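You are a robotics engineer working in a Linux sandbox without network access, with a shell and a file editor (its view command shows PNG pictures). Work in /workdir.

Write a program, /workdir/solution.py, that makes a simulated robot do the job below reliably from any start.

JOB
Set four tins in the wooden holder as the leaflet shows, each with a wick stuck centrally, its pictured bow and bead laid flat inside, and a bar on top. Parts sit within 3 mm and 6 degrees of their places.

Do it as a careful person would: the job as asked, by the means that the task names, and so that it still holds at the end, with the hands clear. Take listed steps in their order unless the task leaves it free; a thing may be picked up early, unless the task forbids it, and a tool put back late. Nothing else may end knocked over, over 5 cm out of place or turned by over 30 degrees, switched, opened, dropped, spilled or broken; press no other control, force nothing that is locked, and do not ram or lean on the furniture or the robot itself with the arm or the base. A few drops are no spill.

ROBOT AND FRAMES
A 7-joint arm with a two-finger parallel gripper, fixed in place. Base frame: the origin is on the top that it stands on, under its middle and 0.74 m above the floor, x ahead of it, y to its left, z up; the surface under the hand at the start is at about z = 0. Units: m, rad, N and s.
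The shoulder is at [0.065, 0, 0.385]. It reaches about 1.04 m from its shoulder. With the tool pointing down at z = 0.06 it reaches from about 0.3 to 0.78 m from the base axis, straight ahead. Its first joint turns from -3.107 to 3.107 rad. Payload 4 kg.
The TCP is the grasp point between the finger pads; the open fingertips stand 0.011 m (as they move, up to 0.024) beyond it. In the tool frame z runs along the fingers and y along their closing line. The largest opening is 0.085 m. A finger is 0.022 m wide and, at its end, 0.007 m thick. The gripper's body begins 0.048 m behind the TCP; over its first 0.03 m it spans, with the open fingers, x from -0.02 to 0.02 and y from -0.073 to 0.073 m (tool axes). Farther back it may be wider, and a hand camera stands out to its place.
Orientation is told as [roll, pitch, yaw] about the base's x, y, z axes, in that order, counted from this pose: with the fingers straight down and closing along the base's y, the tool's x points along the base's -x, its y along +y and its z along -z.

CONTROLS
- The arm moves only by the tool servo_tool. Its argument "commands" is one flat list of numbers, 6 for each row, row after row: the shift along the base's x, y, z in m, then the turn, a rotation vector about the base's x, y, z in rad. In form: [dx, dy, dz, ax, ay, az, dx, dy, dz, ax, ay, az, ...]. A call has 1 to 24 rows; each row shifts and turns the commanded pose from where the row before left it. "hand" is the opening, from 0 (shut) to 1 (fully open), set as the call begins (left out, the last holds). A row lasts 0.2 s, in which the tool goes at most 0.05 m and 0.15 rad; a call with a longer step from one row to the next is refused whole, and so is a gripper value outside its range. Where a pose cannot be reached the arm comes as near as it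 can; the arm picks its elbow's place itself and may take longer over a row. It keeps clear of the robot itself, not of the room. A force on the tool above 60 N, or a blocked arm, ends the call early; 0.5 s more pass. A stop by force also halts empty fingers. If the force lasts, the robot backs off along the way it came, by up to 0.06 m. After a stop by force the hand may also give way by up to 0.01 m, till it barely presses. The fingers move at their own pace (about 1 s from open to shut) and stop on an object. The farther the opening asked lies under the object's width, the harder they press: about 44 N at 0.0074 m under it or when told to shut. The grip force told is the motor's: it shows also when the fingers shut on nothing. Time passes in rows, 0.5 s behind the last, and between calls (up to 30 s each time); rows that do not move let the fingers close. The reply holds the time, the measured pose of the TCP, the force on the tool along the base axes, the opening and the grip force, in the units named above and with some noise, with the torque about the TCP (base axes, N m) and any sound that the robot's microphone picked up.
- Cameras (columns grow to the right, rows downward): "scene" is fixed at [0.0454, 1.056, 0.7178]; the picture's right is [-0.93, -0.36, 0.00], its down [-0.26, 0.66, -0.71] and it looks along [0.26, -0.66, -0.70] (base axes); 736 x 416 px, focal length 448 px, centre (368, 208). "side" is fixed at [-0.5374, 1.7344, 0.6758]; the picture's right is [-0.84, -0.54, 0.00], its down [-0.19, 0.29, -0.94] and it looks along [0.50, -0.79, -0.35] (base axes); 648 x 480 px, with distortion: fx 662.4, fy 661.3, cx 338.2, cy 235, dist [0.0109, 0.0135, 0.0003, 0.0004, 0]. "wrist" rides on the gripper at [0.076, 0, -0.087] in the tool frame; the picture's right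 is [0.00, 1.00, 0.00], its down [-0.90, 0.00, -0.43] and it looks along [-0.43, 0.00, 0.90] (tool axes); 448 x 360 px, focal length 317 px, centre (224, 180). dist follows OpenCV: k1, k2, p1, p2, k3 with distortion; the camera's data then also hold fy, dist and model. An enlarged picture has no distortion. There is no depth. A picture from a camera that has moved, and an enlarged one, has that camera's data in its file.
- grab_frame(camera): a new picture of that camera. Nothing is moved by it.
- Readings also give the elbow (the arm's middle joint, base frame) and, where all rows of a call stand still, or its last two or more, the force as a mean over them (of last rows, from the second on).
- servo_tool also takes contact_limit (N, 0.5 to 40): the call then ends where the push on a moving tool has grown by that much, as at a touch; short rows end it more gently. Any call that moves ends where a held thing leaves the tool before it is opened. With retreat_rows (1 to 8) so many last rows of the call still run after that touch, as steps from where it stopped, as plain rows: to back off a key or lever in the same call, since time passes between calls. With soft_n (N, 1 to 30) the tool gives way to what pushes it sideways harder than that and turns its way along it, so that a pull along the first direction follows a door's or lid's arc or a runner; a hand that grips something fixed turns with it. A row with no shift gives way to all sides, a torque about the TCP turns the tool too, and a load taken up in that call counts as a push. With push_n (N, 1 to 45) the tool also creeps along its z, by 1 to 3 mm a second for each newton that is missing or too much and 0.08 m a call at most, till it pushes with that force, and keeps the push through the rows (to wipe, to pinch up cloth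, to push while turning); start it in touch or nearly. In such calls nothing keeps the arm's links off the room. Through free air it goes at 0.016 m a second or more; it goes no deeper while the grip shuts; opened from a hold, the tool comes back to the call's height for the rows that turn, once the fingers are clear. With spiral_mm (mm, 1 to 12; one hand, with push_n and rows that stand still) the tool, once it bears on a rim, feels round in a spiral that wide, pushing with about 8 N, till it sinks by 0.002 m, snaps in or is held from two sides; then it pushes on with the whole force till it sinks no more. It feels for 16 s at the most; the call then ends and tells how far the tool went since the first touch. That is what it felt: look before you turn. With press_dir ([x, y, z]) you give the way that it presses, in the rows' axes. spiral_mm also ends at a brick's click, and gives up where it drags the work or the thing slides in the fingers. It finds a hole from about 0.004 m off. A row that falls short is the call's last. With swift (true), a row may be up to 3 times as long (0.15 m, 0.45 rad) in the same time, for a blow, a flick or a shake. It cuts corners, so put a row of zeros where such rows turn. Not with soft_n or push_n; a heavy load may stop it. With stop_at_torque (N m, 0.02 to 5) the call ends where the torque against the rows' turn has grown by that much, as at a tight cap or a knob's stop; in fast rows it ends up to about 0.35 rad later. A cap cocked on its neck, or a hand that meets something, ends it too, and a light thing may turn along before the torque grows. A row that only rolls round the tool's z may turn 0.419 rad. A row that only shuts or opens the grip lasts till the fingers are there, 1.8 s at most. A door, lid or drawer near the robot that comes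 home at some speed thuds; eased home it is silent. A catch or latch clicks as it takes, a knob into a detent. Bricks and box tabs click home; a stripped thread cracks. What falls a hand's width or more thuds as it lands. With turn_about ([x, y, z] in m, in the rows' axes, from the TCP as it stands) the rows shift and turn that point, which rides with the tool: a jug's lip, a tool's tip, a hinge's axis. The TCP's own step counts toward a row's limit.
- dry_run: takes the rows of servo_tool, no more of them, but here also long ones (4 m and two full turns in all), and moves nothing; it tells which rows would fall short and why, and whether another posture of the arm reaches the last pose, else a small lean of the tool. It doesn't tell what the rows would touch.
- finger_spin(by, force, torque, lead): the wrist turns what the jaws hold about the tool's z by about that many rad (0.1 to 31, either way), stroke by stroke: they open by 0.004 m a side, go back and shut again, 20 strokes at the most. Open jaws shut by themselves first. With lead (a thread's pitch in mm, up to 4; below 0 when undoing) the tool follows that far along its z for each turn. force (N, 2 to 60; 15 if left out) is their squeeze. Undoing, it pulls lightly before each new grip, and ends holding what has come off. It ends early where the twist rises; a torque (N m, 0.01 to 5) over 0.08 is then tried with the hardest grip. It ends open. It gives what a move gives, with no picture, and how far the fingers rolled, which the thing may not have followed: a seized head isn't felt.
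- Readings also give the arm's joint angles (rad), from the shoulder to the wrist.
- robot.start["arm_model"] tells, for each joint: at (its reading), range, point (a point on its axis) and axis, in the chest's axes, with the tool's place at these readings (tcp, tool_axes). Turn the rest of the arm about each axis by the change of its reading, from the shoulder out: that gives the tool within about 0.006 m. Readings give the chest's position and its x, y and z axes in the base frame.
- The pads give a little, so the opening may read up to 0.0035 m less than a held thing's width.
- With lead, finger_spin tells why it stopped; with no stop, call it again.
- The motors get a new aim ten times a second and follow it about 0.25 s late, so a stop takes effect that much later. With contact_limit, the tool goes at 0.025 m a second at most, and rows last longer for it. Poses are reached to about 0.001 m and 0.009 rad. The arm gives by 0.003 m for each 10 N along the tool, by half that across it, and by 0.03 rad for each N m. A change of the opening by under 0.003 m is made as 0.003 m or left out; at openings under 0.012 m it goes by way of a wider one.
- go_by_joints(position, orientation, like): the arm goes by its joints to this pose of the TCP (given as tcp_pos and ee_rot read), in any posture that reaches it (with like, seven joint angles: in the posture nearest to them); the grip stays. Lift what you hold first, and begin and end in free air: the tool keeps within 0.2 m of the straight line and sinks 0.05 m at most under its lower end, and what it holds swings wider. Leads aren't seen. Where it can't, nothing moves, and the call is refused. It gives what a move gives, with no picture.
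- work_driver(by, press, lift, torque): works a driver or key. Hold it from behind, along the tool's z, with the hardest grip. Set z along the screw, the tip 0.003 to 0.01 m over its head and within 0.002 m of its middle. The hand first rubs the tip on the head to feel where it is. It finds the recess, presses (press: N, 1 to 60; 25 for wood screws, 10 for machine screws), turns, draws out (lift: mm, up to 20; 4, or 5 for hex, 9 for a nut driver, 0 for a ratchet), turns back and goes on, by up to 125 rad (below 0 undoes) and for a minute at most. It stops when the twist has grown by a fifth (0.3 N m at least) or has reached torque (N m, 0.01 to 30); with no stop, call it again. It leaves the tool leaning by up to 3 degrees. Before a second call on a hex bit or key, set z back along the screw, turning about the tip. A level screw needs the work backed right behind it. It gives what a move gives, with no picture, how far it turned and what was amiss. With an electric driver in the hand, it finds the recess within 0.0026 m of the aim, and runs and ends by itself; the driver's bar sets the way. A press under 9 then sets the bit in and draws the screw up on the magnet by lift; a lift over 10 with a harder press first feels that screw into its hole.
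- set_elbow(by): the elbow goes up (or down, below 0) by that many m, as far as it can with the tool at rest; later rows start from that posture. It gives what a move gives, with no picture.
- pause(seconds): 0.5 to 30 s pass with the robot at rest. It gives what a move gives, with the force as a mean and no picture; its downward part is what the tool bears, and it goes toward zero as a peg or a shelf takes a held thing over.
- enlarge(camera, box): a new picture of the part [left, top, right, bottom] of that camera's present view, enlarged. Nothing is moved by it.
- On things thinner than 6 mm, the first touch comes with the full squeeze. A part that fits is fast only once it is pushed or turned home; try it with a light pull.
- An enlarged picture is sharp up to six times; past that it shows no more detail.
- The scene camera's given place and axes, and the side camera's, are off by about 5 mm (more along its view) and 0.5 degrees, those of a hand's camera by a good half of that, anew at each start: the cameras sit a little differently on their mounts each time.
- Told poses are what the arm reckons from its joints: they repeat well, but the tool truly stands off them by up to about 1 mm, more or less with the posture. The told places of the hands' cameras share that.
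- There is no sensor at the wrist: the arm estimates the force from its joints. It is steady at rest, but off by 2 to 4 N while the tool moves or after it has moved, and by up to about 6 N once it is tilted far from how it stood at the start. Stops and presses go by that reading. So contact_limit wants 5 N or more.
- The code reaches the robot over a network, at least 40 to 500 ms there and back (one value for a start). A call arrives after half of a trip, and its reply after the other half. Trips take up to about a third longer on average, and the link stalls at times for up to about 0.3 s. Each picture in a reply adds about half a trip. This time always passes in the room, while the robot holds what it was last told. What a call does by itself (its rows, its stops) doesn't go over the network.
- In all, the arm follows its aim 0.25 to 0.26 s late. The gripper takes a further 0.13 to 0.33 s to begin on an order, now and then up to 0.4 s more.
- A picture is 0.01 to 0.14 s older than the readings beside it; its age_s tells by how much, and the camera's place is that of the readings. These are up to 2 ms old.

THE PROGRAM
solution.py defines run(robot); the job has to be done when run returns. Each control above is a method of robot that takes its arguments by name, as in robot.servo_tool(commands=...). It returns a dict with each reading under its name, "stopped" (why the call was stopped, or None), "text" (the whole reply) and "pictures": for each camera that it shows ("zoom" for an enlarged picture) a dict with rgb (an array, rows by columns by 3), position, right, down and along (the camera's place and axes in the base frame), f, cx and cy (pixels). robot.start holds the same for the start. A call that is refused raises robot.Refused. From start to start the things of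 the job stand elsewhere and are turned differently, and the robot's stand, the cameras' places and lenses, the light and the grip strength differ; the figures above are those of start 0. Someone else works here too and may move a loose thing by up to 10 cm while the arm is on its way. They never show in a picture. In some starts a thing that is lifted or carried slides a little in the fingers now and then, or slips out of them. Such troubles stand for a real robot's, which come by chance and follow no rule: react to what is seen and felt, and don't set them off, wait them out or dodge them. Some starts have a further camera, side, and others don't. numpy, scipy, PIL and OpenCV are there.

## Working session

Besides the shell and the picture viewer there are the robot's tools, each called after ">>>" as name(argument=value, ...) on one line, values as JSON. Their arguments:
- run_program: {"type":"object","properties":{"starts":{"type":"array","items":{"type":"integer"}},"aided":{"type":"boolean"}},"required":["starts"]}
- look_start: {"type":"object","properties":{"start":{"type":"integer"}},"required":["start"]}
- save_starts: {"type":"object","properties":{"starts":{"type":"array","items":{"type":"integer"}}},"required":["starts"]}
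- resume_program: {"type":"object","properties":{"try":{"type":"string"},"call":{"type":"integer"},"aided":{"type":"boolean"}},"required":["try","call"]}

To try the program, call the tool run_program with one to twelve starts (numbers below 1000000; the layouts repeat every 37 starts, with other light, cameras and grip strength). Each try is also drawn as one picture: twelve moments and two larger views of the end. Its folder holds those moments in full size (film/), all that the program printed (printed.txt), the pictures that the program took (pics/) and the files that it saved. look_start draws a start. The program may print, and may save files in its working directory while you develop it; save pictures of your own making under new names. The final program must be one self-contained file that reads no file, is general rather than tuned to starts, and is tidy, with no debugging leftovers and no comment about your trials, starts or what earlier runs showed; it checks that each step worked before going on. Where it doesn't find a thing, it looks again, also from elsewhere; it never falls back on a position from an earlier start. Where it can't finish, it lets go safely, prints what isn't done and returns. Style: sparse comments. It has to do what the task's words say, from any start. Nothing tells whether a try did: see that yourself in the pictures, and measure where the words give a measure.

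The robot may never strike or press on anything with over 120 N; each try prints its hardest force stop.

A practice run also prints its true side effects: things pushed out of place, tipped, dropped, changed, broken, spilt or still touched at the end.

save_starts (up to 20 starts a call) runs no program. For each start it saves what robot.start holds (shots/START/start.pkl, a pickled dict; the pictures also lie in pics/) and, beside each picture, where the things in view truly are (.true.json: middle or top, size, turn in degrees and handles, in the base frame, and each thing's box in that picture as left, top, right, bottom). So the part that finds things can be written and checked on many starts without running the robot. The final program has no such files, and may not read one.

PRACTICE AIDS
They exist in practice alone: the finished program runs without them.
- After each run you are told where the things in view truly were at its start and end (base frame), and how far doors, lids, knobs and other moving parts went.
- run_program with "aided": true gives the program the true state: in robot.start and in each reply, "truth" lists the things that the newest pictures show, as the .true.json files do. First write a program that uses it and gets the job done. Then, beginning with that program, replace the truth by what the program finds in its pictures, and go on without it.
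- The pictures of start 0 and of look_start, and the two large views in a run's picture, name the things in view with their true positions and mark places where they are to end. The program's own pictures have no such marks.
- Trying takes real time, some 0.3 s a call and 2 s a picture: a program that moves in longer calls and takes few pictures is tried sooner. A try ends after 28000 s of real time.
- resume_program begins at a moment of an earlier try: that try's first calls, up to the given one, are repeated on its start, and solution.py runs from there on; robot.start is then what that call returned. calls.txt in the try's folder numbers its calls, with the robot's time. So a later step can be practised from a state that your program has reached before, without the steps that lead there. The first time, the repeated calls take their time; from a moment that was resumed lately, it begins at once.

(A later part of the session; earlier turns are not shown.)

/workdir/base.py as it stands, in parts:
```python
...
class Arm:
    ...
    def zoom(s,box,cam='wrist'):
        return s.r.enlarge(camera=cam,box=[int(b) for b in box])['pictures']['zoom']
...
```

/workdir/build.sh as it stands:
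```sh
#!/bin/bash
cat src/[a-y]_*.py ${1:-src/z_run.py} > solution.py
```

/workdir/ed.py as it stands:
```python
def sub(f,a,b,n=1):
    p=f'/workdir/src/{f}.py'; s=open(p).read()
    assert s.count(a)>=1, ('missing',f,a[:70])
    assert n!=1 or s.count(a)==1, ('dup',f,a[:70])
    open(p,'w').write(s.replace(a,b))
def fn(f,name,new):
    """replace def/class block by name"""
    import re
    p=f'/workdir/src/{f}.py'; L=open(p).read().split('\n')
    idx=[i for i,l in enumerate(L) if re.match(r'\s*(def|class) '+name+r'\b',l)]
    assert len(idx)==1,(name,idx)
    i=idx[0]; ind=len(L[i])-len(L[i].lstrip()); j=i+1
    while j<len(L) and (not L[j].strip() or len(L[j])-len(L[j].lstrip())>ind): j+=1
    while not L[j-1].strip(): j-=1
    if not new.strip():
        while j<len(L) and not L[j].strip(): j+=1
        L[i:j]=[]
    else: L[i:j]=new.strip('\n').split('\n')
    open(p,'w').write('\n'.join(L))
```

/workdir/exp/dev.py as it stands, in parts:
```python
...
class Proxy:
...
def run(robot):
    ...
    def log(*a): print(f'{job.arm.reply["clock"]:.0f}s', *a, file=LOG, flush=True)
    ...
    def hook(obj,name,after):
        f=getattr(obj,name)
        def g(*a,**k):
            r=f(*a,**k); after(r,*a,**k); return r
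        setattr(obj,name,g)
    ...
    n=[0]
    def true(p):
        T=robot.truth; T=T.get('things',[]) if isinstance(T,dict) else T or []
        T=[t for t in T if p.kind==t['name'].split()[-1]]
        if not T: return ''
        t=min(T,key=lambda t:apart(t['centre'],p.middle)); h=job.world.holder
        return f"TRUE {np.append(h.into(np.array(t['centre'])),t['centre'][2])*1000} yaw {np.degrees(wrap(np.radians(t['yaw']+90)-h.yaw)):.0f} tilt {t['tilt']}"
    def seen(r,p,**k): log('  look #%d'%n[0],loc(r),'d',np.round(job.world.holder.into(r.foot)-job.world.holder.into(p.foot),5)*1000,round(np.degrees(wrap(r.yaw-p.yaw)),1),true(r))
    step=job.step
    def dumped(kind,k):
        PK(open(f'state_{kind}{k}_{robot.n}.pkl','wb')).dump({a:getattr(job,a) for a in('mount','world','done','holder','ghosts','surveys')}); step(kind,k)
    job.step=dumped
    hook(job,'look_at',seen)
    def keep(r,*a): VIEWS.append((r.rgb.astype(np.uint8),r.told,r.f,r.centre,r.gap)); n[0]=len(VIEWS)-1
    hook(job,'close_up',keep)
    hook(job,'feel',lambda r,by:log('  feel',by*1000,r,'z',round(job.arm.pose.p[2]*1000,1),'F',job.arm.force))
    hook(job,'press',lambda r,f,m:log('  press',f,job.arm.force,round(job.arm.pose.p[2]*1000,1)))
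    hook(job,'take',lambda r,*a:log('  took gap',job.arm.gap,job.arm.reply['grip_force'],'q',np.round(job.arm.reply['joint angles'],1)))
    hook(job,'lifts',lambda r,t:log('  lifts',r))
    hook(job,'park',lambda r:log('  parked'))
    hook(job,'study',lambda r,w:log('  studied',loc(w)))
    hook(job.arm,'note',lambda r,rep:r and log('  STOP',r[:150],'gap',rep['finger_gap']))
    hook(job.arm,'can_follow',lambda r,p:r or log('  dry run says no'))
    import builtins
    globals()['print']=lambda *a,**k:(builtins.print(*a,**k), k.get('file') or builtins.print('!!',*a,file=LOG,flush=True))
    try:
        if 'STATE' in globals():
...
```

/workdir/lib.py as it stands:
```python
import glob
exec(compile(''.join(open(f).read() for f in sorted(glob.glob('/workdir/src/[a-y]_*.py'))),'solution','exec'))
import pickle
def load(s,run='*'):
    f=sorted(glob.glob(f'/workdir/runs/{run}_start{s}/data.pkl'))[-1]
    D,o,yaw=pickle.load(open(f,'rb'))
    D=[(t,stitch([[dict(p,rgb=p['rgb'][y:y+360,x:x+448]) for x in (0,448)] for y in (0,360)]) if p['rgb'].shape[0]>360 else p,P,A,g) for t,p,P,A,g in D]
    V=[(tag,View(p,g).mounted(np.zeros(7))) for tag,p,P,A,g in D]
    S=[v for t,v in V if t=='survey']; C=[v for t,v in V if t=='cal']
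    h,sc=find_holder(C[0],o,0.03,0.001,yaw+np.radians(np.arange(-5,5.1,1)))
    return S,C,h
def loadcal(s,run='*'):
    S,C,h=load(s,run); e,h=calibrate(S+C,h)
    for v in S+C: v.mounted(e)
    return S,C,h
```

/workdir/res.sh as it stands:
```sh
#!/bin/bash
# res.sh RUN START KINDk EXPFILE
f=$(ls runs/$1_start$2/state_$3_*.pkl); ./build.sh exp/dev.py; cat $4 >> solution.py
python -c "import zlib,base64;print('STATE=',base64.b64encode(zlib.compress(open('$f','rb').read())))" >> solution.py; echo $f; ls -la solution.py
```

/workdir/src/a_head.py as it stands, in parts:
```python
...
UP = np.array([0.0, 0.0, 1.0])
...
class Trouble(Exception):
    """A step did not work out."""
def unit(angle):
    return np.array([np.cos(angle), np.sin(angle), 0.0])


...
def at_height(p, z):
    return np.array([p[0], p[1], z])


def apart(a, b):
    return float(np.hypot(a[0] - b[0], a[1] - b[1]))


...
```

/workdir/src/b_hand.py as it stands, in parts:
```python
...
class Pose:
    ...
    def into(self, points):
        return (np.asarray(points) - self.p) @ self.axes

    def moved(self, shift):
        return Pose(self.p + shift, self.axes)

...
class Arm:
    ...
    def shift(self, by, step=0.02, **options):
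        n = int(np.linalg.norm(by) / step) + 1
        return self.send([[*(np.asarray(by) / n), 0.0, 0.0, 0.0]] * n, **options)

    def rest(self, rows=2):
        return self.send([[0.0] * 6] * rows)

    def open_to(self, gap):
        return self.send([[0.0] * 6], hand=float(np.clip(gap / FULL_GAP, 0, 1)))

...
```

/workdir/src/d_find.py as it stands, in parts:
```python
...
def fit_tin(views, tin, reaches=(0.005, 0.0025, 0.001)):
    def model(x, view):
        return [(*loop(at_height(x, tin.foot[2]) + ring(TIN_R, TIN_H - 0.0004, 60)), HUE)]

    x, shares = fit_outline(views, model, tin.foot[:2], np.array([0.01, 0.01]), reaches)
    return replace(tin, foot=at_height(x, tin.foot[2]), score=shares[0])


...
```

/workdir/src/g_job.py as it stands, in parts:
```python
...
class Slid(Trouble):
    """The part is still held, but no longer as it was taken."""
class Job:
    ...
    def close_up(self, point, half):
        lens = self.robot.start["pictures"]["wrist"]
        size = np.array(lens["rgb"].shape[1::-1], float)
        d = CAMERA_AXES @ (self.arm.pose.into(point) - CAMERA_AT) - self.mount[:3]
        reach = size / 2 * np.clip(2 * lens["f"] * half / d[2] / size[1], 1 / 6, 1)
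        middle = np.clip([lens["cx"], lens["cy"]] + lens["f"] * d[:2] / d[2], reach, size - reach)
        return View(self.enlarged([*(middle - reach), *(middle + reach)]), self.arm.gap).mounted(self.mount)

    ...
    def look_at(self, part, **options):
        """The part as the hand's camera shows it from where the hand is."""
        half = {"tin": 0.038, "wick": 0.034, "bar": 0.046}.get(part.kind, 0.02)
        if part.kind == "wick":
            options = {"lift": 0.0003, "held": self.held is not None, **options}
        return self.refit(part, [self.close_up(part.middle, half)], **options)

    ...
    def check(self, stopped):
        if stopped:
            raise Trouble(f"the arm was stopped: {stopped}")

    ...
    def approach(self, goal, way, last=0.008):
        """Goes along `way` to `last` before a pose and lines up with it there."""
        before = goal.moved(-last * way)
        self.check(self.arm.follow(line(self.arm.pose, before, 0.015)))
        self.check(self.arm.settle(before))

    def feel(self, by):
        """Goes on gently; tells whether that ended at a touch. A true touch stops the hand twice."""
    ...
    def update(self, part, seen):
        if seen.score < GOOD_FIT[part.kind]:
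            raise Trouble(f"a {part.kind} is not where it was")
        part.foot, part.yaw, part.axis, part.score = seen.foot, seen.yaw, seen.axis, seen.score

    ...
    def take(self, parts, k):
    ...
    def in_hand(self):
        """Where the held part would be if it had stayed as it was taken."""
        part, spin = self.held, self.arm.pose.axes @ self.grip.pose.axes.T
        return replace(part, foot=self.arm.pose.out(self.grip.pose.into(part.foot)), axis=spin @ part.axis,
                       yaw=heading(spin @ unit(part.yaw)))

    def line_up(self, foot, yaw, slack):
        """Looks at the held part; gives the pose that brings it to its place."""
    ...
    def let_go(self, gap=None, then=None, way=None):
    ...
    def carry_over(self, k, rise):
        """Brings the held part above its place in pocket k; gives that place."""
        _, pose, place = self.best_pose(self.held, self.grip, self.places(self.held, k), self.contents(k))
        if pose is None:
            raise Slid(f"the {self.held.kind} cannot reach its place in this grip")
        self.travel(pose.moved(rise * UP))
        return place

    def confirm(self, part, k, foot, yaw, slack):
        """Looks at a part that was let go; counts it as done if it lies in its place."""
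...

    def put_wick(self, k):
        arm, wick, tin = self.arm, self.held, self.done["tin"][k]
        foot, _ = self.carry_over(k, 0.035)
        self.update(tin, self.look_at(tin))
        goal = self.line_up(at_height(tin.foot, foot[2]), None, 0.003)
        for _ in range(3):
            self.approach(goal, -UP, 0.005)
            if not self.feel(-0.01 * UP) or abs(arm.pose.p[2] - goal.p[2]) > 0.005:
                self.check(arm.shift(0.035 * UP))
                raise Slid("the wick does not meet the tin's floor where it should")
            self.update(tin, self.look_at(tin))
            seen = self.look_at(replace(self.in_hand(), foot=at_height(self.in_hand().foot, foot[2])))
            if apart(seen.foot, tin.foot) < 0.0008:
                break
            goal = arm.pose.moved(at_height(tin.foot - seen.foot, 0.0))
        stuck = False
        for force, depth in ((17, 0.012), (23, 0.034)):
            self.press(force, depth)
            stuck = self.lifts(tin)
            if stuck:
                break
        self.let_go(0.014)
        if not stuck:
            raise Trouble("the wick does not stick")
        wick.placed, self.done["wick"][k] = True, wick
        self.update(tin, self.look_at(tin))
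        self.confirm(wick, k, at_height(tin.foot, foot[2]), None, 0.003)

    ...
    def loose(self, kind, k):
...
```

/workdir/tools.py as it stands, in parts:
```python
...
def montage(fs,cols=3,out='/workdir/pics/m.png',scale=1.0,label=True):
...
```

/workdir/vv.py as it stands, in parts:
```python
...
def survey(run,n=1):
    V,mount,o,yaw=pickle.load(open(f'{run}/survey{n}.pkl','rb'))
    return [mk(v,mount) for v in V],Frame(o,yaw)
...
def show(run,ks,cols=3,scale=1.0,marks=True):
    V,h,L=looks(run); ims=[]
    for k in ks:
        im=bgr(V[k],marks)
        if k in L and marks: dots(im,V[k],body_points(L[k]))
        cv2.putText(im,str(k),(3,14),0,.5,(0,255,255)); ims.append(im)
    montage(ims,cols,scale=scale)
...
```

>>> resume_program(try="024_start2", call=212)

```text
start 2: the program ran to its end; ended at 889 s after 363 calls; force stops 0; side effects: none; picture: runs/026_start2/film.png
truly, at the start (base frame, m): unwicked tin middle [0.422, 0.375, 0.013], turned 77.0 degrees; tabbed wick middle [0.578, -0.079, 0.027], turned 75.0 degrees; puffy black bow middle [0.423, -0.003, 0.008], turned -125.0 degrees; large yellow bead middle [0.361, -0.006, 0.011], turned -135.0 degrees; wick bar middle [0.72, 0.2, 0.006], turned -70.0 degrees; unwicked tin middle [0.398, 0.268, 0.013], turned -130.0 degrees; tabbed wick middle [0.399, -0.202, 0.027], turned 80.0 degrees; puffy red bow middle [0.364, 0.056, 0.008], turned -150.0 degrees; large green bead middle [0.42, -0.065, 0.011], turned -135.0 degrees; wick bar middle [0.757, 0.31, 0.006], turned -50.0 degrees; unwicked tin middle [0.333, 0.181, 0.013], turned 45.0 degrees; tabbed wick middle [0.311, -0.115, 0.027], turned 52.0 degrees; puffy blue bow middle [0.453, -0.033, 0.008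], turned -135.0 degrees; large pink bead middle [0.331, 0.024, 0.011], turned -135.0 degrees; wick bar middle [0.502, 0.302, 0.006], turned 0.0 degrees; unwicked tin middle [0.677, 0.081, 0.013], turned -135.0 degrees
truly, at the end (base frame, m): unwicked tin middle [0.518, 0.178, 0.019], turned 48.0 degrees; tabbed wick middle [0.521, 0.053, 0.035], turned 65.0 degrees; puffy black bow middle [0.423, -0.003, 0.008], turned -125.0 degrees; large yellow bead middle [0.361, -0.006, 0.011], turned -135.0 degrees; wick bar middle [0.72, 0.2, 0.006], turned -70.0 degrees; unwicked tin middle [0.523, 0.053, 0.019], turned -174.0 degrees; tabbed wick middle [0.518, 0.179, 0.035], turned 126.0 degrees; puffy red bow middle [0.364, 0.056, 0.008], turned -150.0 degrees; large green bead middle [0.42, -0.065, 0.011], turned -135.0 degrees; wick bar middle [0.757, 0.31, 0.006], turned -50.0 degrees; unwicked tin middle [0.584, 0.113, 0.019], turned 29.0 degrees; tabbed wick middle [0.456, 0.118, 0.035], turned 86.0 degrees; puffy blue bow middle [0.453, -0.033, 0.008], turned -135.0 degrees; large pink bead middle [0.331, 0.024, 0.011], turned -135.0 degrees; wick bar middle [0.502, 0.302, 0.006], turned 0.0 degrees; unwicked tin middle [0.458, 0.118, 0.019], turned -128.0 degrees
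Not done: bow 1, bow 2, bow 3, bow 4, bead 1, bead 2, bead 3, bead 4, bar 1, bar 2, bar 3, bar 4
real 272
```

```bash
cd /workdir && ./lg 026 2 | grep -E "depth|TEST|took|!!" | paste -sd' ' | sed 's/ \([0-9]*s depth\)/\n\1/g; s/ \([0-9]*s took\)/\n\1/g'
```

```text
328s took gap 0.0024 28.2 q [-0.7 0.7 -0.2 2. 0.3 0.4 -0.3]
354s depth 0.001 F -1.1 [ 0.7 -1.2 2.2] z 0.0 357s TEST 0.001 True 0.95 0.62 drift [ 0. -0.4 11.2]
367s depth 0.002 F 3.4 [1.6 0.8 5.6] z -0.1 370s TEST 0.002 True 0.98 0.63 drift [ 0.9 -0.2 11.8]
378s depth 0.0035 F 8.6 [-1. 0.3 10. ] z -0.1 381s TEST 0.0035 True 0.99 0.6 drift [-0.1 -0.1 11.8]
393s depth 0.005 F 11.9 [-2.8 -1.1 13.4] z -0.2 397s TEST 0.005 True 0.98 0.66 drift [-0.6 -0.3 10.8]
405s depth 0.007 F 13.8 [-4.2 -1.4 17.7] z -0.3 409s TEST 0.007 True 0.98 0.68 drift [ 0. 0. 11.2]
422s depth 0.009 F 16.6 [-3.4 -3.1 19.8] z -0.5 426s TEST 0.009 True 0.99 0.48 drift [ 0. -0.1 11.1]
438s depth 0.002 F 1.4 [ 0.7 -1.2 4.2] z -0.5 441s TEST 0.002 True 0.99 0.37 drift [-0.9 -1. 11.4]
452s depth 0.002 F 2.9 [ 0.4 -2.5 5.4] z -0.4 456s TEST 0.002 True 0.99 0.56 drift [-0.3 0. 11.1]
487s took gap 0.0024 27.9 q [-0.3 0.8 -0.2 1.8 0.3 0.6 -0.4]
503s depth 0.001 F 5.0 [-1.3 -1.3 4.8] z 0.1 506s TEST 0.001 True 0.98 0.73 drift [ 0.5 0.2 11.2]
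513s depth 0.002 F 4.8 [-1.9 0.9 6.1] z 0.1 516s TEST 0.002 True 0.99 0.7 drift [ 0.2 0.7 11.3]
526s depth 0.0035 F 9.8 [-2. -0.6 11.2] z 0.4 529s TEST 0.0035 True 0.96 0.65 drift [ 0.3 0.2 10.9]
539s depth 0.005 F 8.8 [-3.4 -0.5 13.6] z 0.2 542s TEST 0.005 True 0.99 0.65 drift [-0.2 -0.2 10.9]
552s depth 0.007 F 16.1 [-4.8 -0.2 16.7] z 0.1 556s TEST 0.007 True 1.0 0.65 drift [ 0.2 0.1 11.8]
568s depth 0.009 F 17.2 [-2.9 -1.2 18.7] z -0.2 573s TEST 0.009 True 0.96 0.58 drift [ 0.3 -0.4 11.6]
581s depth 0.002 F 3.6 [ 0.3 -0.2 5.7] z -0.3 584s TEST 0.002 True 0.99 0.62 drift [ 0.2 -0.4 10.8]
595s depth 0.002 F 4.0 [-0.2 -0.6 6.3] z -0.4 598s TEST 0.002 True 0.98 0.44 drift [-0.4 -0.3 11.2]
628s took gap 0.0024 27.2 q [-0.4 0.9 -0.4 1.6 0.4 0.7 0.1]
647s depth 0.001 F 4.0 [-1.3 1.1 6.8] z -0.2 650s TEST 0.001 True 1.0 0.62 drift [-0.5 -0.7 10.9]
660s depth 0.002 F 3.6 [-1.1 0.9 6.8] z 0.1 663s TEST 0.002 True 0.99 0.72 drift [ 0.3 0.2 11.6]
670s depth 0.0035 F 7.6 [ 0.3 1. 10.2] z -0.1 673s TEST 0.0035 True 1.0 0.68 drift [ 0.2 -0.1 11.1]
684s depth 0.005 F 12.0 [-3.4 -1.8 15.2] z -0.2 688s TEST 0.005 True 1.0 0.7 drift [-0.5 -0.2 11. ]
697s depth 0.007 F 15.1 [-4.1 0.3 16.9] z 0.0 701s TEST 0.007 False 0.27 1.0 drift [-0.2 -0.5 12.1]
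711s depth 0.009 F 18.0 [-1.8 1.2 21. ] z -0.3 716s TEST 0.009 True 1.0 0.68 drift [-0.2 -0.4 11.4]
726s depth 0.002 F 2.3 [-1.3 1. 5.3] z -0.4 729s TEST 0.002 True 1.0 0.64 drift [-0.2 0.2 11. ]
736s depth 0.002 F 4.4 [-1.5 2.8 5.8] z -0.5 739s TEST 0.002 True 1.0 0.65 drift [ 0. -0.5 11.5]
766s took gap 0.0024 27.4 q [-0.5 0.6 -0. 2.4 0.3 0.1 -0.3]
783s depth 0.001 F 3.4 [ 1.4 -1.4 5.9] z 0.0 786s TEST 0.001 True 0.99 0.65 drift [-0.3 -0.1 10.5]
794s depth 0.002 F 3.4 [ 1.3 -1.1 7.3] z -0.1 797s TEST 0.002 False 0.3 0.98 drift [-0.6 0.4 11.6]
805s depth 0.0035 F 6.0 [-1.1 0.5 9.3] z -0.1 808s TEST 0.0035 True 0.97 0.52 drift [-0.4 -0.1 11.5]
816s depth 0.005 F 10.9 [-1.5 -0.9 12.7] z -0.2 819s TEST 0.005 True 0.99 0.64 drift [-0.6 0.1 10.7]
828s depth 0.007 F 16.8 [-2.1 0.1 18.7] z -0.2 832s TEST 0.007 False 0.39 0.96 drift [-0.6 -0.3 10.9]
844s depth 0.009 F 16.2 [-4.2 -2.7 20.1] z -0.4 848s TEST 0.009 True 0.99 0.46 drift [ 0.1 -0.4 12. ]
860s depth 0.002 F 2.2 [-1.9 0.3 5.7] z -0.4 863s TEST 0.002 True 0.99 0.45 drift [-0.6 -0.2 11.4]
875s depth 0.002 F 4.4 [0.7 0.8 6.3] z -0.7 878s TEST 0.002 True 0.96 0.45 drift [-0.2 0. 11. ] !! Not done: bow 1, bow 2, bow 3, bow 4, bead 1, bead 2, bead 3, bead 4, bar 1, bar 2, bar 3, bar 4 !! real 272
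```

```bash
cd /workdir && python - <<'E'
from ed import *
fn('g_job','put_wick','''
    def put_wick(self, k):
        arm, wick, tin = self.arm, self.held, self.done["tin"][k]
        foot, _ = self.carry_over(k, 0.035)
        self.update(tin, self.look_at(tin))
        goal = self.line_up(at_height(tin.foot, foot[2]), None, 0.003)
        for attempt in range(7):
            self.approach(goal, -UP, 0.005)
            if not self.feel(-0.01 * UP) or abs(arm.pose.p[2] - goal.p[2]) > 0.005:
                self.check(arm.shift(0.035 * UP))
                raise Slid("the wick does not meet the tin's floor where it should")
            self.update(tin, self.look_at(tin))
            seen = self.look_at(replace(self.in_hand(), foot=at_height(self.in_hand().foot, foot[2])))
            goal = arm.pose.moved(at_height(tin.foot - seen.foot, 0.0))
            if apart(seen.foot, tin.foot) < 0.0008 + 0.0002 * attempt and self.stick(tin, 0.0015 + 0.0003 * attempt):
                break
        else:
            self.check(arm.shift(0.035 * UP))
            raise Trouble("the wick does not stick")
        self.let_go(0.014)
        wick.placed, self.done["wick"][k] = True, wick
        self.update(tin, self.look_at(tin))
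        self.confirm(wick, k, at_height(tin.foot, foot[2]), None, 0.003)
''')
fn('g_job','press','')
fn('g_job','lifts','''
    def stick(self, tin, depth):
        """Presses the held wick on; tells whether the tin then comes up with it."""
        arm, low = self.arm, self.arm.pose
        self.check(arm.shift(-depth * UP, 0.001))
        arm.rest(12)
        self.check(arm.shift((depth + 0.01) * UP, 0.002))
        view, merits = [self.close_up(tin.middle, 0.042)], []
        for by in (arm.pose.p - low.p, 0.0):
            seen = fit_tin(view, replace(tin, foot=tin.foot + by), (0.002, 0.001))
            merits.append(seen.score - apart(seen.foot, tin.foot + by) / 0.005)
        if merits[0] > merits[1]:
            self.check(arm.shift(low.p + 0.0012 * UP - arm.pose.p, 0.002))
        return merits[0] > merits[1]
''')
s=open('exp/dev.py').read()
s=s.replace("""    hook(job,'press',lambda r,f,m:log('  press',f,job.arm.force,round(job.arm.pose.p[2]*1000,1)))\n""","")
s=s.replace("hook(job,'lifts',lambda r,t:log('  lifts',r))","hook(job,'stick',lambda r,t,d:log('  stick',d,r))")
s=s.replace("    step=job.step\n","    step=job.step; job.true=true\n")
open('exp/dev.py','w').write(s)
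E
cat > exp/bead.py <<'E'
def experiment(job,log):
    arm=job.arm
    for k,(out,gap) in enumerate(((0.0135,0.016),(0.0135,0.019),(0.0145,0.019),(0.0128,0.019))):
        job.take(job.loose('bead',k),k)
        bead=job.held
        foot,yaw=job.carry_over(k,0.064)
        wick=job.done['wick'][k]
        foot=at_height(wick.foot-out*unit(yaw),foot[2])
        goal=job.line_up(foot+0.0004*UP,None,0.003)
        way=0.015*unit(yaw)+0.07*UP
        job.approach(goal,-way/0.07,0.056)
        job.approach(goal,-way/0.07,0.012)
        job.feel(goal.p-arm.pose.p)
        log('AIM',np.append(job.world.holder.into(foot),foot[2])*1000,'miss',(arm.pose.p-goal.p)*1000,'wick',job.true(wick))
        b=replace(bead,foot=foot)
        job.look_at(b)
        arm.open_to(gap); arm.rest(1); log('gap',arm.gap)
        job.look_at(b)
        arm.rest(10)
        job.look_at(b)
        job.held=None
        arm.shift(way*0.2,0.004); job.look_at(b)
        arm.shift(way*0.8,0.012); job.look_at(b)
        bead.foot=foot; bead.placed=True; job.done['bead'][k]=bead
E
./res.sh 024 0 bead0 exp/bead.py
```

```text
runs/024_start0/state_bead0_640.pkl
-rw-r--r-- 1 agent agent 592963 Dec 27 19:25 solution.py
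```

>>> resume_program(try="024_start0", call=640, aided=true)

```text
start 0: the program ran to its end; ended at 989 s after 74 calls; force stops 0; side effects: wt tin1 is still touched; picture: runs/027_start0/film.png
truly, at the start (base frame, m): unwicked tin middle [0.212, 0.672, 0.013], turned -129.0 degrees; tabbed wick middle [0.19, 0.301, 0.027], turned -136.0 degrees; puffy black bow middle [0.251, 0.247, 0.008], turned -80.0 degrees; large yellow bead middle [0.209, 0.201, 0.011], turned -90.0 degrees; wick bar middle [0.468, 0.701, 0.006], turned 145.0 degrees; unwicked tin middle [0.073, 0.474, 0.013], turned 24.0 degrees; tabbed wick middle [0.37, 0.261, 0.027], turned 70.0 degrees; puffy red bow middle [0.167, 0.247, 0.008], turned -105.0 degrees; large green bead middle [0.293, 0.201, 0.011], turned -90.0 degrees; wick bar middle [0.348, 0.554, 0.006], turned -97.0 degrees; unwicked tin middle [0.39, 0.443, 0.013], turned 142.0 degrees; tabbed wick middle [0.391, 0.089, 0.027], turned -164.0 degrees; puffy blue bow middle [0.293, 0.247, 0.008], turned -90.0 degrees; large pink bead middle [0.167, 0.201, 0.011], turned -90.0 degrees; wick bar middle [0.25, 0.568, 0.006], turned 98.0 degrees; unwicked tin middle [0.072, 0.671, 0.013], turned -63.0 degrees
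truly, at the end (base frame, m): unwicked tin middle [0.281, 0.357, 0.019], turned -144.0 degrees; tabbed wick middle [0.282, 0.357, 0.035], turned -143.0 degrees; puffy black bow middle [0.301, 0.169, 0.166], turned -170.0 degrees; large yellow bead middle [0.298, 0.183, 0.177], turned -82.0 degrees; wick bar middle [0.468, 0.701, 0.006], turned 145.0 degrees; unwicked tin middle [0.299, 0.179, 0.178], turned -77.0 degrees; tabbed wick middle [0.302, 0.167, 0.189], turned 15.0 degrees; puffy red bow middle [0.293, 0.357, 0.013], turned -90.0 degrees; large green bead middle [0.293, 0.201, 0.011], turned -90.0 degrees; wick bar middle [0.348, 0.554, 0.006], turned -97.0 degrees; unwicked tin middle [0.19, 0.358, 0.019], turned -172.0 degrees; tabbed wick middle [0.19, 0.443, 0.035], turned -104.0 degrees; puffy blue bow middle [0.202, 0.442, 0.013], turned -90.0 degrees; large pink bead middle [0.178, 0.443, 0.015], turned 85.0 degrees; wick bar middle [0.25, 0.568, 0.006], turned 98.0 degrees; unwicked tin middle [0.19, 0.443, 0.019], turned -78.0 degrees
Stopping: a bead is not where it was
Not done: bead 3, bead 4, bar 1, bar 2, bar 3, bar 4
real 48
```

```bash
cd /workdir && ./lg 027 0
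```

```text
875s PLAN 0 bead [ -69.04 -198.83 4. ] yaw 174.1 sc 0.89 cost 0.5 DTrue RFalse lean [ 0. 15. -0.] twist 2.31 w 0.022
888s look #0 bead [ -69.34 -198.87 4. ] yaw 174.1 sc 0.96 d [-0.3 -0.04] 0.0 TRUE [ -68.98 -199.49 11. ] yaw -0 tilt 0
892s feel [ -3.36 0.23 -13.57] False z 34.1 F [ 0.9 0.3 -0.6]
899s took gap 0.0148 17.6 q [ 0.6 0.8 -0.3 2.4 -0.1 0.2 2.4]
911s look #1 bead [-58.28 42.94 70.5 ] yaw -6.0 sc 0.90 d [-0.07 -0.06] 0.0 TRUE [-58.88 42.5 78. ] yaw 180 tilt 1
917s feel [ -2.71 0.02 -11.9 ] False z 38.8 F [-0.4 0.2 0.4]
917s AIM [-58.79 42.36 8. ] miss [ 0.61 0.08 -0.2 ] wick TRUE [-45.88 42.5 35. ] yaw -14 tilt 0
917s look #2 bead [-59.31 42.8 8. ] yaw 174.1 sc 0.37 d [-0.52 0.44] 0.0 TRUE [-58.88 42.5 18. ] yaw 179 tilt 41
920s gap 0.0164
920s look #3 bead [-57.79 42.22 8. ] yaw 174.1 sc 0.64 d [ 0.99 -0.14] 0.0 TRUE [-57.88 42.5 15. ] yaw 175 tilt 38
923s look #4 bead [-57.78 42.21 8. ] yaw 174.1 sc 0.64 d [ 1.01 -0.14] 0.0 TRUE [-57.88 42.5 15. ] yaw 175 tilt 38
925s look #5 bead [-57.76 42.19 8. ] yaw 174.1 sc 0.90 d [ 1.02 -0.17] 0.0 TRUE [-57.88 42.5 15. ] yaw 175 tilt 38
928s look #6 bead [-57.82 42.46 8. ] yaw 174.1 sc 0.95 d [0.97 0.1 ] 0.0 TRUE [-57.88 42.5 15. ] yaw 175 tilt 38
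928s PLAN 1 bead [ -26.96 -198.98 4. ] yaw -143.2 sc 0.81 cost 0.6 DTrue RFalse lean [-14. 4. 0.] twist 0.29 w 0.022
934s look #7 bead [ -26.74 -198.17 4. ] yaw -143.2 sc 0.92 d [0.23 0.81] 0.0 TRUE [ -26.98 -199.51 11. ] yaw -0 tilt 0
942s feel [ -1.25 -3.77 -13.97] False z 34.0 F [ 0.6 -2.9 1.7]
949s took gap 0.0148 17.0 q [ 0.9 0.8 -0.2 2.2 0.5 0.4 -0.2]
955s look #8 bead [33.84 43.68 72.38] yaw -38.2 sc 0.94 d [0.01 0.64] 0.0 TRUE [35.12 43.46 79. ] yaw 105 tilt 0
967s feel [ -3. -0.07 -11.78] False z 38.3 F [-0.2 2.1 0. ]
967s AIM [32.74 42.7 8. ] miss [-0.5 -0.83 -0.32] wick TRUE [46.12 43.46 35. ] yaw 177 tilt 0
967s look #9 bead [45.04 41.76 8. ] yaw -143.2 sc 0.81 d [12.3 -0.94] 0.0 TRUE [34.12 41.46 23. ] yaw 96 tilt 35
971s gap 0.018
971s look #10 bead [32.61 42.31 8. ] yaw -143.2 sc 0.10 d [-0.13 -0.39] 0.0 TRUE [30.12 43.46 16. ] yaw 109 tilt 75
974s look #11 bead [31.53 43.16 8. ] yaw -143.2 sc 0.09 d [-1.21 0.45] 0.0 TRUE [30.12 43.46 16. ] yaw 109 tilt 75
976s look #12 bead [32.02 42.91 8. ] yaw -143.2 sc 0.00 d [-0.72 0.2 ] 0.0 TRUE [32.12 43.46 29. ] yaw 109 tilt 75
978s look #13 bead [32.74 42.7 8. ] yaw -143.2 sc 0.00 d [0. 0.] 0.0 TRUE [44.12 42.46 85. ] yaw 109 tilt 75
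978s PLAN 2 bead [ 57.14 -198.94 4. ] yaw -109.6 sc 0.84 cost 0.5 DTrue RFalse lean [14. 4. -0.] twist 1.37 w 0.022
985s look #14 bead [ 57.06 -198.75 4. ] yaw -109.6 sc 0.16 d [-0.08 0.18] 0.0 TRUE [ 57.02 -199.55 11. ] yaw -0 tilt 0
!! Stopping: a bead is not where it was
!! Not done: bead 3, bead 4, bar 1, bar 2, bar 3, bar 4
!! real 48
```

```bash
cd /workdir && python - <<E
from vv import *
show('runs/027_start0',[1,2,3,6,8,9,10,12,13],3,0.9,False)
E
```

```text
(no output)
```

View /workdir/pics/m.png

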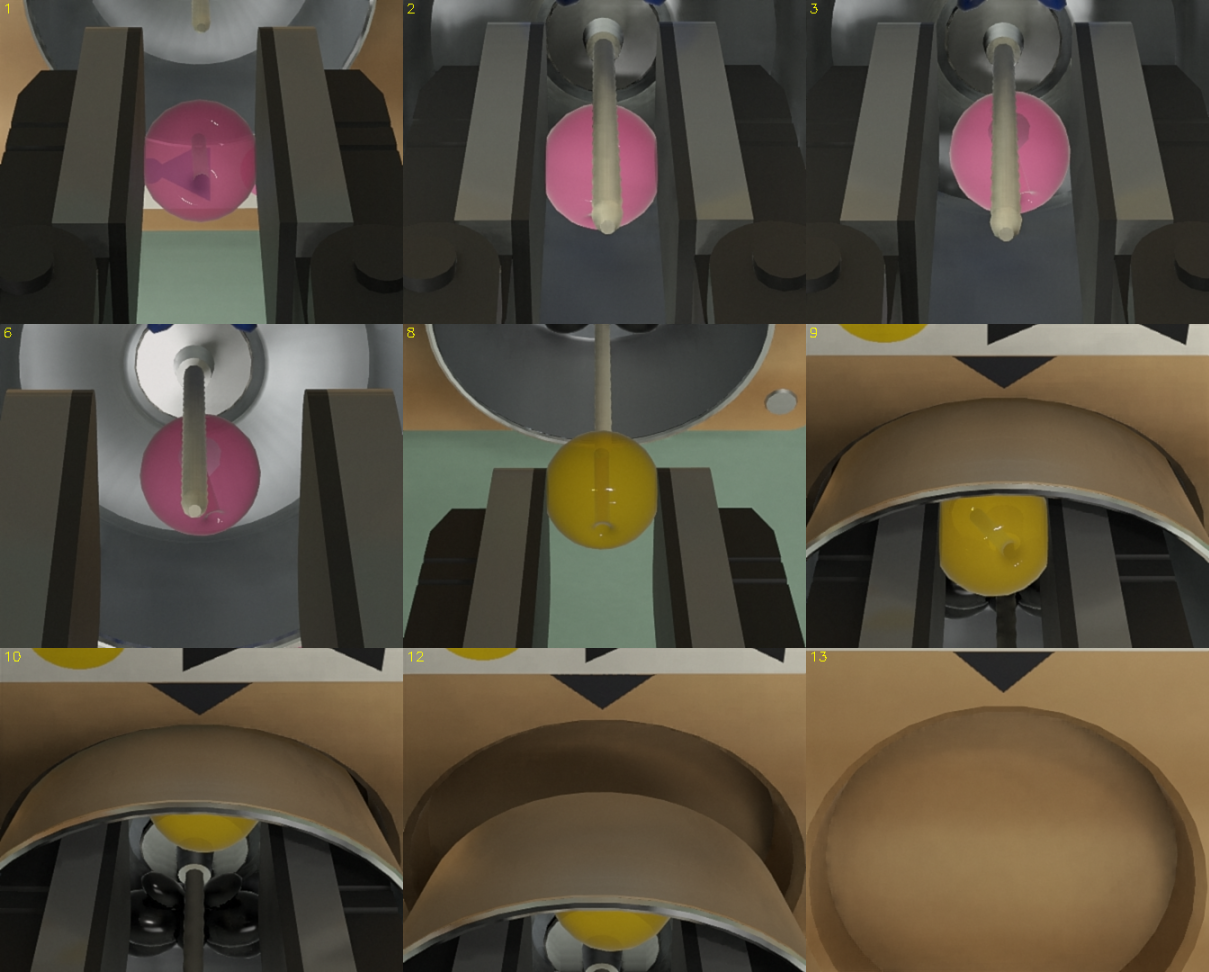

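```bash
cd /workdir && cat > exp/bead.py <<'E'
def experiment(job,log):
    arm=job.arm
    for k,(out,gap) in enumerate(((0.0135,0.016),(0.0125,0.016),(0.013,0.017),(0.013,0.016))):
        job.take(job.loose('bead',k),k)
        bead=job.held
        foot,yaw=job.carry_over(k,0.064)
        wick=job.done['wick'][k]
        foot=at_height(wick.foot-out*unit(yaw),foot[2])
        goal=job.line_up(foot+0.0004*UP,None,0.003)
        job.approach(goal,-UP,0.056)
        job.approach(goal,-UP,0.008)
        job.feel(goal.p-arm.pose.p)
        log('AIM',np.append(job.world.holder.into(foot),foot[2])*1000,'miss',(arm.pose.p-goal.p)*1000,'wick',job.true(wick))
        b=replace(bead,foot=foot)
        job.look_at(b)
        arm.open_to(gap); arm.rest(1); log('gap',arm.gap)
        job.look_at(b)
        job.held=None
        arm.shift(0.014*UP,0.004); job.look_at(b)
        arm.shift(0.056*UP,0.012); job.look_at(b)
        job.look_at(job.done['bow'][k])
        bead.foot=foot; bead.placed=True; job.done['bead'][k]=bead
E
./res.sh 024 0 bead0 exp/bead.py
```

```text
runs/024_start0/state_bead0_640.pkl
-rw-r--r-- 1 agent agent 592911 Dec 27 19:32 solution.py
```

>>> resume_program(try="024_start0", call=640, aided=true)

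```text
start 0: the program ran to its end; ended at 1097 s after 151 calls; force stops 0; side effects: wt bead3 is still touched; picture: runs/028_start0/film.png
truly, at the start (base frame, m): unwicked tin middle [0.212, 0.672, 0.013], turned -129.0 degrees; tabbed wick middle [0.19, 0.301, 0.027], turned -136.0 degrees; puffy black bow middle [0.251, 0.247, 0.008], turned -80.0 degrees; large yellow bead middle [0.209, 0.201, 0.011], turned -90.0 degrees; wick bar middle [0.468, 0.701, 0.006], turned 145.0 degrees; unwicked tin middle [0.073, 0.474, 0.013], turned 24.0 degrees; tabbed wick middle [0.37, 0.261, 0.027], turned 70.0 degrees; puffy red bow middle [0.167, 0.247, 0.008], turned -105.0 degrees; large green bead middle [0.293, 0.201, 0.011], turned -90.0 degrees; wick bar middle [0.348, 0.554, 0.006], turned -97.0 degrees; unwicked tin middle [0.39, 0.443, 0.013], turned 142.0 degrees; tabbed wick middle [0.391, 0.089, 0.027], turned -164.0 degrees; puffy blue bow middle [0.293, 0.247, 0.008], turned -90.0 degrees; large pink bead middle [0.167, 0.201, 0.011], turned -90.0 degrees; wick bar middle [0.25, 0.568, 0.006], turned 98.0 degrees; unwicked tin middle [0.072, 0.671, 0.013], turned -63.0 degrees
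truly, at the end (base frame, m): unwicked tin middle [0.282, 0.357, 0.019], turned -143.0 degrees; tabbed wick middle [0.282, 0.357, 0.035], turned -143.0 degrees; puffy black bow middle [0.293, 0.443, 0.013], turned -92.0 degrees; large yellow bead middle [0.268, 0.443, 0.015], turned 19.0 degrees; wick bar middle [0.468, 0.701, 0.006], turned 145.0 degrees; unwicked tin middle [0.281, 0.443, 0.019], turned -6.0 degrees; tabbed wick middle [0.282, 0.443, 0.035], turned 86.0 degrees; puffy red bow middle [0.293, 0.357, 0.013], turned -91.0 degrees; large green bead middle [0.27, 0.351, 0.015], turned 179.0 degrees; wick bar middle [0.348, 0.554, 0.006], turned -97.0 degrees; unwicked tin middle [0.19, 0.358, 0.019], turned -173.0 degrees; tabbed wick middle [0.19, 0.443, 0.035], turned -104.0 degrees; puffy blue bow middle [0.2, 0.443, 0.013], turned -90.0 degrees; large pink bead middle [0.179, 0.45, 0.016], turned 159.0 degrees; wick bar middle [0.25, 0.568, 0.006], turned 98.0 degrees; unwicked tin middle [0.189, 0.443, 0.019], turned -78.0 degrees
Not done: bar 1, bar 2, bar 3, bar 4
real 85
```

```bash
cd /workdir && ./lg 028 0
```

```text
875s PLAN 0 bead [ -69.04 -198.83 4. ] yaw 174.1 sc 0.89 cost 0.5 DTrue RFalse lean [ 0. 15. -0.] twist 2.31 w 0.022
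888s look #0 bead [ -69.36 -198.9 4. ] yaw 174.1 sc 0.96 d [-0.31 -0.07] 0.0 TRUE [ -68.98 -199.49 11. ] yaw -0 tilt 0
893s feel [ -3.87 0.4 -13.37] False z 34.8 F [2.4 0.6 0.3]
903s took gap 0.0148 17.2 q [ 0.7 0.8 -0.2 2.4 -0.3 0.1 2.6]
915s look #1 bead [-57.83 42.65 71.8 ] yaw -6.2 sc 0.85 d [ 0.06 -0.56] 0.0 TRUE [-58.88 42.5 79. ] yaw 179 tilt 0
925s feel [ 0.54 0.71 -8.8 ] False z 38.8 F [-0.7 0.2 2.7]
925s AIM [-58.79 42.36 8. ] miss [ 0.26 0.49 -0.4 ] wick TRUE [-45.88 42.5 35. ] yaw -14 tilt 0
925s look #2 bead [-58.69 43.15 8. ] yaw 174.1 sc 0.37 d [0.1 0.79] 0.0 TRUE [-58.88 43.5 15. ] yaw 179 tilt 1
928s gap 0.0148
928s look #3 bead [-58.3 42.61 8. ] yaw 174.1 sc 0.38 d [0.48 0.26] 0.0 TRUE [-58.88 42.5 15. ] yaw 180 tilt 1
931s look #4 bead [-65.35 42.33 8. ] yaw 174.1 sc 0.47 d [-6.56 -0.03] 0.0 TRUE [-58.88 42.5 29. ] yaw 180 tilt 1
933s look #5 bead [-58.71 42.49 8. ] yaw 174.1 sc 0.00 d [0.08 0.13] 0.0 TRUE [-58.88 42.5 85. ] yaw 180 tilt 1
933s look #6 bow [-36.57 43.06 8. ] yaw 0.3 sc 0.93 d [0.06 0.48] 0.1 TRUE [-35.88 42.49 13. ] yaw -0 tilt 8
933s PLAN 1 bead [ -26.96 -198.98 4. ] yaw -143.2 sc 0.81 cost 0.6 DTrue RFalse lean [-14. 4. 0.] twist 0.29 w 0.022
940s look #7 bead [ -26.88 -198.31 4. ] yaw -143.2 sc 0.93 d [0.08 0.66] 0.0 TRUE [ -26.98 -199.51 11. ] yaw -0 tilt 0
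949s feel [ -0.8 -3.21 -13.17] False z 34.7 F [-0.9 -1.2 -1. ]
958s took gap 0.0148 18.5 q [ 0.9 0.8 -0.2 2.2 0.5 0.4 -0.2]
965s look #8 bead [33.69 43.98 71.9 ] yaw -38.0 sc 0.93 d [-0.31 0.36] 0.0 TRUE [35.12 43.46 79. ] yaw 105 tilt 1
978s feel [ 0.25 0.53 -7. ] False z 40.3 F [-4.2 -0.2 0.3]
978s AIM [33.74 42.7 8. ] miss [0.65 0.07 1.3 ] wick TRUE [46.12 43.46 35. ] yaw 177 tilt 0
978s look #9 bead [36.35 43.02 8. ] yaw -143.2 sc 0.31 d [2.61 0.32] 0.0 TRUE [36.12 42.46 17. ] yaw 105 tilt 0
982s gap 0.0148
982s look #10 bead [35.38 46.31 8. ] yaw -143.2 sc 0.19 d [1.64 3.61] 0.0 TRUE [32.12 42.46 15. ] yaw 109 tilt 38
984s look #11 bead [35.24 42.7 8. ] yaw -143.2 sc 0.35 d [ 1.5 -0. ] 0.0 TRUE [32.12 42.46 15. ] yaw 109 tilt 38
986s look #12 bead [30.85 42.75 8. ] yaw -143.2 sc 0.73 d [-2.89 0.05] 0.0 TRUE [32.12 42.46 15. ] yaw 109 tilt 38
986s look #13 bow [55.67 42.48 8. ] yaw -2.4 sc 0.94 d [ 0.48 -1.01] -2.6 TRUE [57.12 42.45 13. ] yaw -2 tilt 8
986s PLAN 2 bead [ 57.14 -198.94 4. ] yaw -109.6 sc 0.84 cost 0.5 DTrue RFalse lean [14. 4. -0.] twist 1.37 w 0.022
993s look #14 bead [ 57.12 -198.6 4. ] yaw -109.6 sc 0.94 d [-0.02 0.33] 0.0 TRUE [ 57.02 -199.55 11. ] yaw -0 tilt 0
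1002s feel [ -1.5 3.56 -13.57] False z 34.6 F [-1.8 1.3 -0.1]
1009s took gap 0.0148 16.9 q [ 0.2 0.8 -0.3 2.4 0.5 -0.1 0.9]
1018s look #15 bead [ 32.45 -43.22 72.1 ] yaw 144.9 sc 0.88 d [-0.52 0.1 ] 0.0 TRUE [ 32.09 -42.54 79. ] yaw -105 tilt 0
1025s feel [-0.18 0.08 -8.3 ] False z 39.1 F [-1.3 1.2 1.1]
1025s AIM [ 33.27 -44.24 8. ] miss [0.38 0.32 0.3 ] wick TRUE [ 46.09 -43.54 35. ] yaw -53 tilt 0
1025s look #16 bead [ 33.04 -44.22 8. ] yaw -109.6 sc 0.37 d [-0.23 0.03] 0.0 TRUE [ 33.09 -43.54 16. ] yaw -105 tilt 0
1028s gap 0.0164
1028s look #17 bead [ 32.37 -44.48 8. ] yaw -109.6 sc 0.43 d [-0.91 -0.24] 0.0 TRUE [ 32.09 -44.54 16. ] yaw -104 tilt 2
1030s look #18 bead [ 34.86 -49.29 8. ] yaw -109.6 sc 0.76 d [ 1.59 -5.05] 0.0 TRUE [ 34.08 -49.54 15. ] yaw -91 tilt 38
1032s look #19 bead [ 34.57 -48.83 8. ] yaw -109.6 sc 0.95 d [ 1.3 -4.59] 0.0 TRUE [ 34.08 -49.54 15. ] yaw -91 tilt 38
1032s look #20 bow [ 56.75 -43.51 8. ] yaw -1.0 sc 0.87 d [ 0.58 -0.52] -0.7 TRUE [ 57.09 -43.55 13. ] yaw -1 tilt 6
1032s PLAN 3 bead [ 14.94 -198.98 4. ] yaw 159.2 sc 0.83 cost 0.5 DTrue RFalse lean [11. 11. -0.] twist 1.82 w 0.022
1047s look #21 bead [ 14.96 -198.77 4. ] yaw 159.2 sc 0.93 d [0.02 0.21] 0.0 TRUE [ 34.08 -49.54 15. ] yaw -91 tilt 38
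1056s feel [ -2.49 2.38 -12.87] False z 34.4 F [-5.1 2.5 0.9]
1063s took gap 0.0148 17.5 q [ 0.3 0.8 -0.3 2.4 -0.5 0.1 2.3]
1075s look #22 bead [-57.49 -43.41 71.19] yaw 24.9 sc 0.84 d [-0.16 -0.1 ] 0.0 TRUE [ 34.08 -49.54 15. ] yaw -91 tilt 38
1084s feel [-0.17 0.61 -7.79] False z 38.9 F [-3.5 -0.4 0.1]
1084s AIM [-58.06 -42.79 8. ] miss [ 0.17 0.19 -0.01] wick TRUE [-45.88 42.5 35. ] yaw -14 tilt 0
1084s look #23 bead [-58.11 -42.75 8. ] yaw 159.2 sc 0.41 d [-0.04 0.04] 0.0 TRUE [-56.87 49.5 16. ] yaw -111 tilt 74
1087s gap 0.014
1087s look #24 bead [-58.16 -43.15 8. ] yaw 159.2 sc 0.41 d [-0.1 -0.35] 0.0 TRUE [ 34.08 -49.54 15. ] yaw -91 tilt 38
1089s look #25 bead [-64.52 -42.1 8. ] yaw 159.2 sc 0.36 d [-6.46 0.7 ] 0.0 TRUE [-56.87 49.5 16. ] yaw -111 tilt 74
1092s look #26 bead [-58.66 -42.67 8. ] yaw 159.2 sc 0.00 d [-0.6 0.12] 0.0 TRUE [-56.87 49.5 16. ] yaw -111 tilt 74
1092s look #27 bow [-35.47 -42.31 8. ] yaw -3.7 sc 0.92 d [ 0.6 -0.01] -0.7 TRUE [-35.88 42.49 13. ] yaw -0 tilt 8
!! Not done: bar 1, bar 2, bar 3, bar 4
!! real 85
```

```bash
cd /workdir && python - <<E
from vv import *
show('runs/028_start0',[9,10,12,15,16,17,18,19,20],3,0.9,False)
E
```

```text
(no output)
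```

View /workdir/pics/m.png

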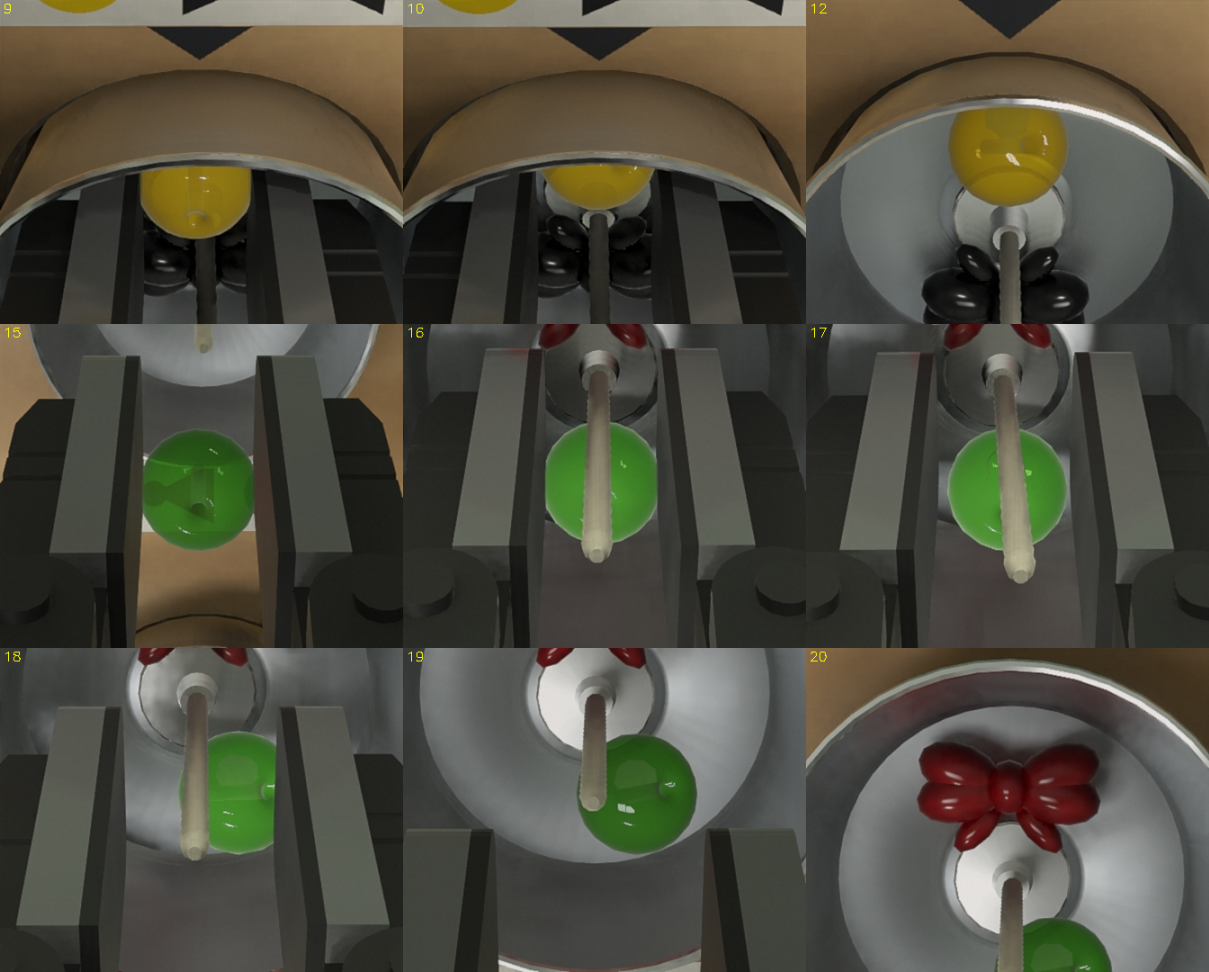

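```bash
cd /workdir && ls pics | head -80; python - <<E
from vv import *
V,h=survey('runs/024_start0')
print(len(V),V[0].rgb.shape)
E
ls runs | head -30 | tr '\n' ' '
```

```text
m.png
m2.png
14 (720, 896, 3)
002_start1 003_start2 004_start0 005_start0 006_start0 007_start0 008_start0 009_start0 010_start0 011_start0 012_start0 013_start0 014_start0 015_start0 016_start0 017_start16 017_start7 018_start15 018_start16 018_start18 018_start7 019_start0 020_start0 020_start2 020_start5 021_start0 021_start2 021_start5 022_start0 022_start2 
```

```bash
cd /workdir && for r in 002_start1 003_start2 004_start0 005_start0; do echo $r; ls runs/$r runs/$r/pics | tr '\n' ' ' | cut -c1-900; echo; done; ls runs | head -3
```

```text
002_start1
runs/002_start1: pics  runs/002_start1/pics: 000_scene.json 000_scene.png 000_side.json 000_side.png 000_wrist.json 000_wrist.png 

003_start2
runs/003_start2: calls.txt film film.png pics printed.txt solution.py  runs/003_start2/pics: 000_scene.json 000_scene.png 000_side.json 000_side.png 000_wrist.json 000_wrist.png 001_zoom.json 001_zoom.png 002_zoom.json 002_zoom.png 003_zoom.json 003_zoom.png 004_zoom.json 004_zoom.png 005_zoom.json 005_zoom.png 006_zoom.json 006_zoom.png 007_zoom.json 007_zoom.png 

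004_start0
runs/004_start0: calls.txt film film.png pics printed.txt solution.py  runs/004_start0/pics: 000_scene.json 000_scene.png 000_side.json 000_side.png 000_wrist.json 000_wrist.png 002_wrist.json 002_wrist.png 004_wrist.json 004_wrist.png 005_zoom.json 005_zoom.png 006_zoom.json 006_zoom.png 008_zoom.json 008_zoom.png 010_wrist.json 010_wrist.png 013_wrist.json 013_wrist.png 015_wrist.json 015_wrist.png 

005_start0
runs/005_start0: calls.txt film film.png pics printed.txt solution.py  runs/005_start0/pics: 000_scene.json 000_scene.png 000_side.json 000_side.png 000_wrist.json 000_wrist.png 003_wrist.json 003_wrist.png 004_zoom.json 004_zoom.png 005_zoom.json 005_zoom.png 007_zoom.json 007_zoom.png 009_wrist.json 009_wrist.png 010_zoom.json 010_zoom.png 014_zoom.json 014_zoom.png 017_zoom.json 017_zoom.png 019_zoom.json 019_zoom.png 023_zoom.json 023_zoom.png 026_zoom.json 026_zoom.png 030_zoom.json 030_zoom.png 032_zoom.json 032_zoom.png 033_zoom.json 033_zoom.png 034_zoom.json 034_zoom.png 037_zoom.json 037_zoom.png 038_zoom.json 038_zoom.png 

002_start1
003_start2
004_start0
```

```bash
cd /workdir && python - <<E
from vv import *
import glob
ims=[cv2.imread(f) for f in sorted(glob.glob('runs/003_start2/pics/*zoom.png'))]
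print([i.shape for i in ims])
ims=[cv2.resize(i,(400,300)) for i in ims]
montage(ims,4)
E
```

```text
[(416, 736, 3), (416, 736, 3), (416, 736, 3), (416, 736, 3), (416, 736, 3), (416, 736, 3), (416, 736, 3)]
```

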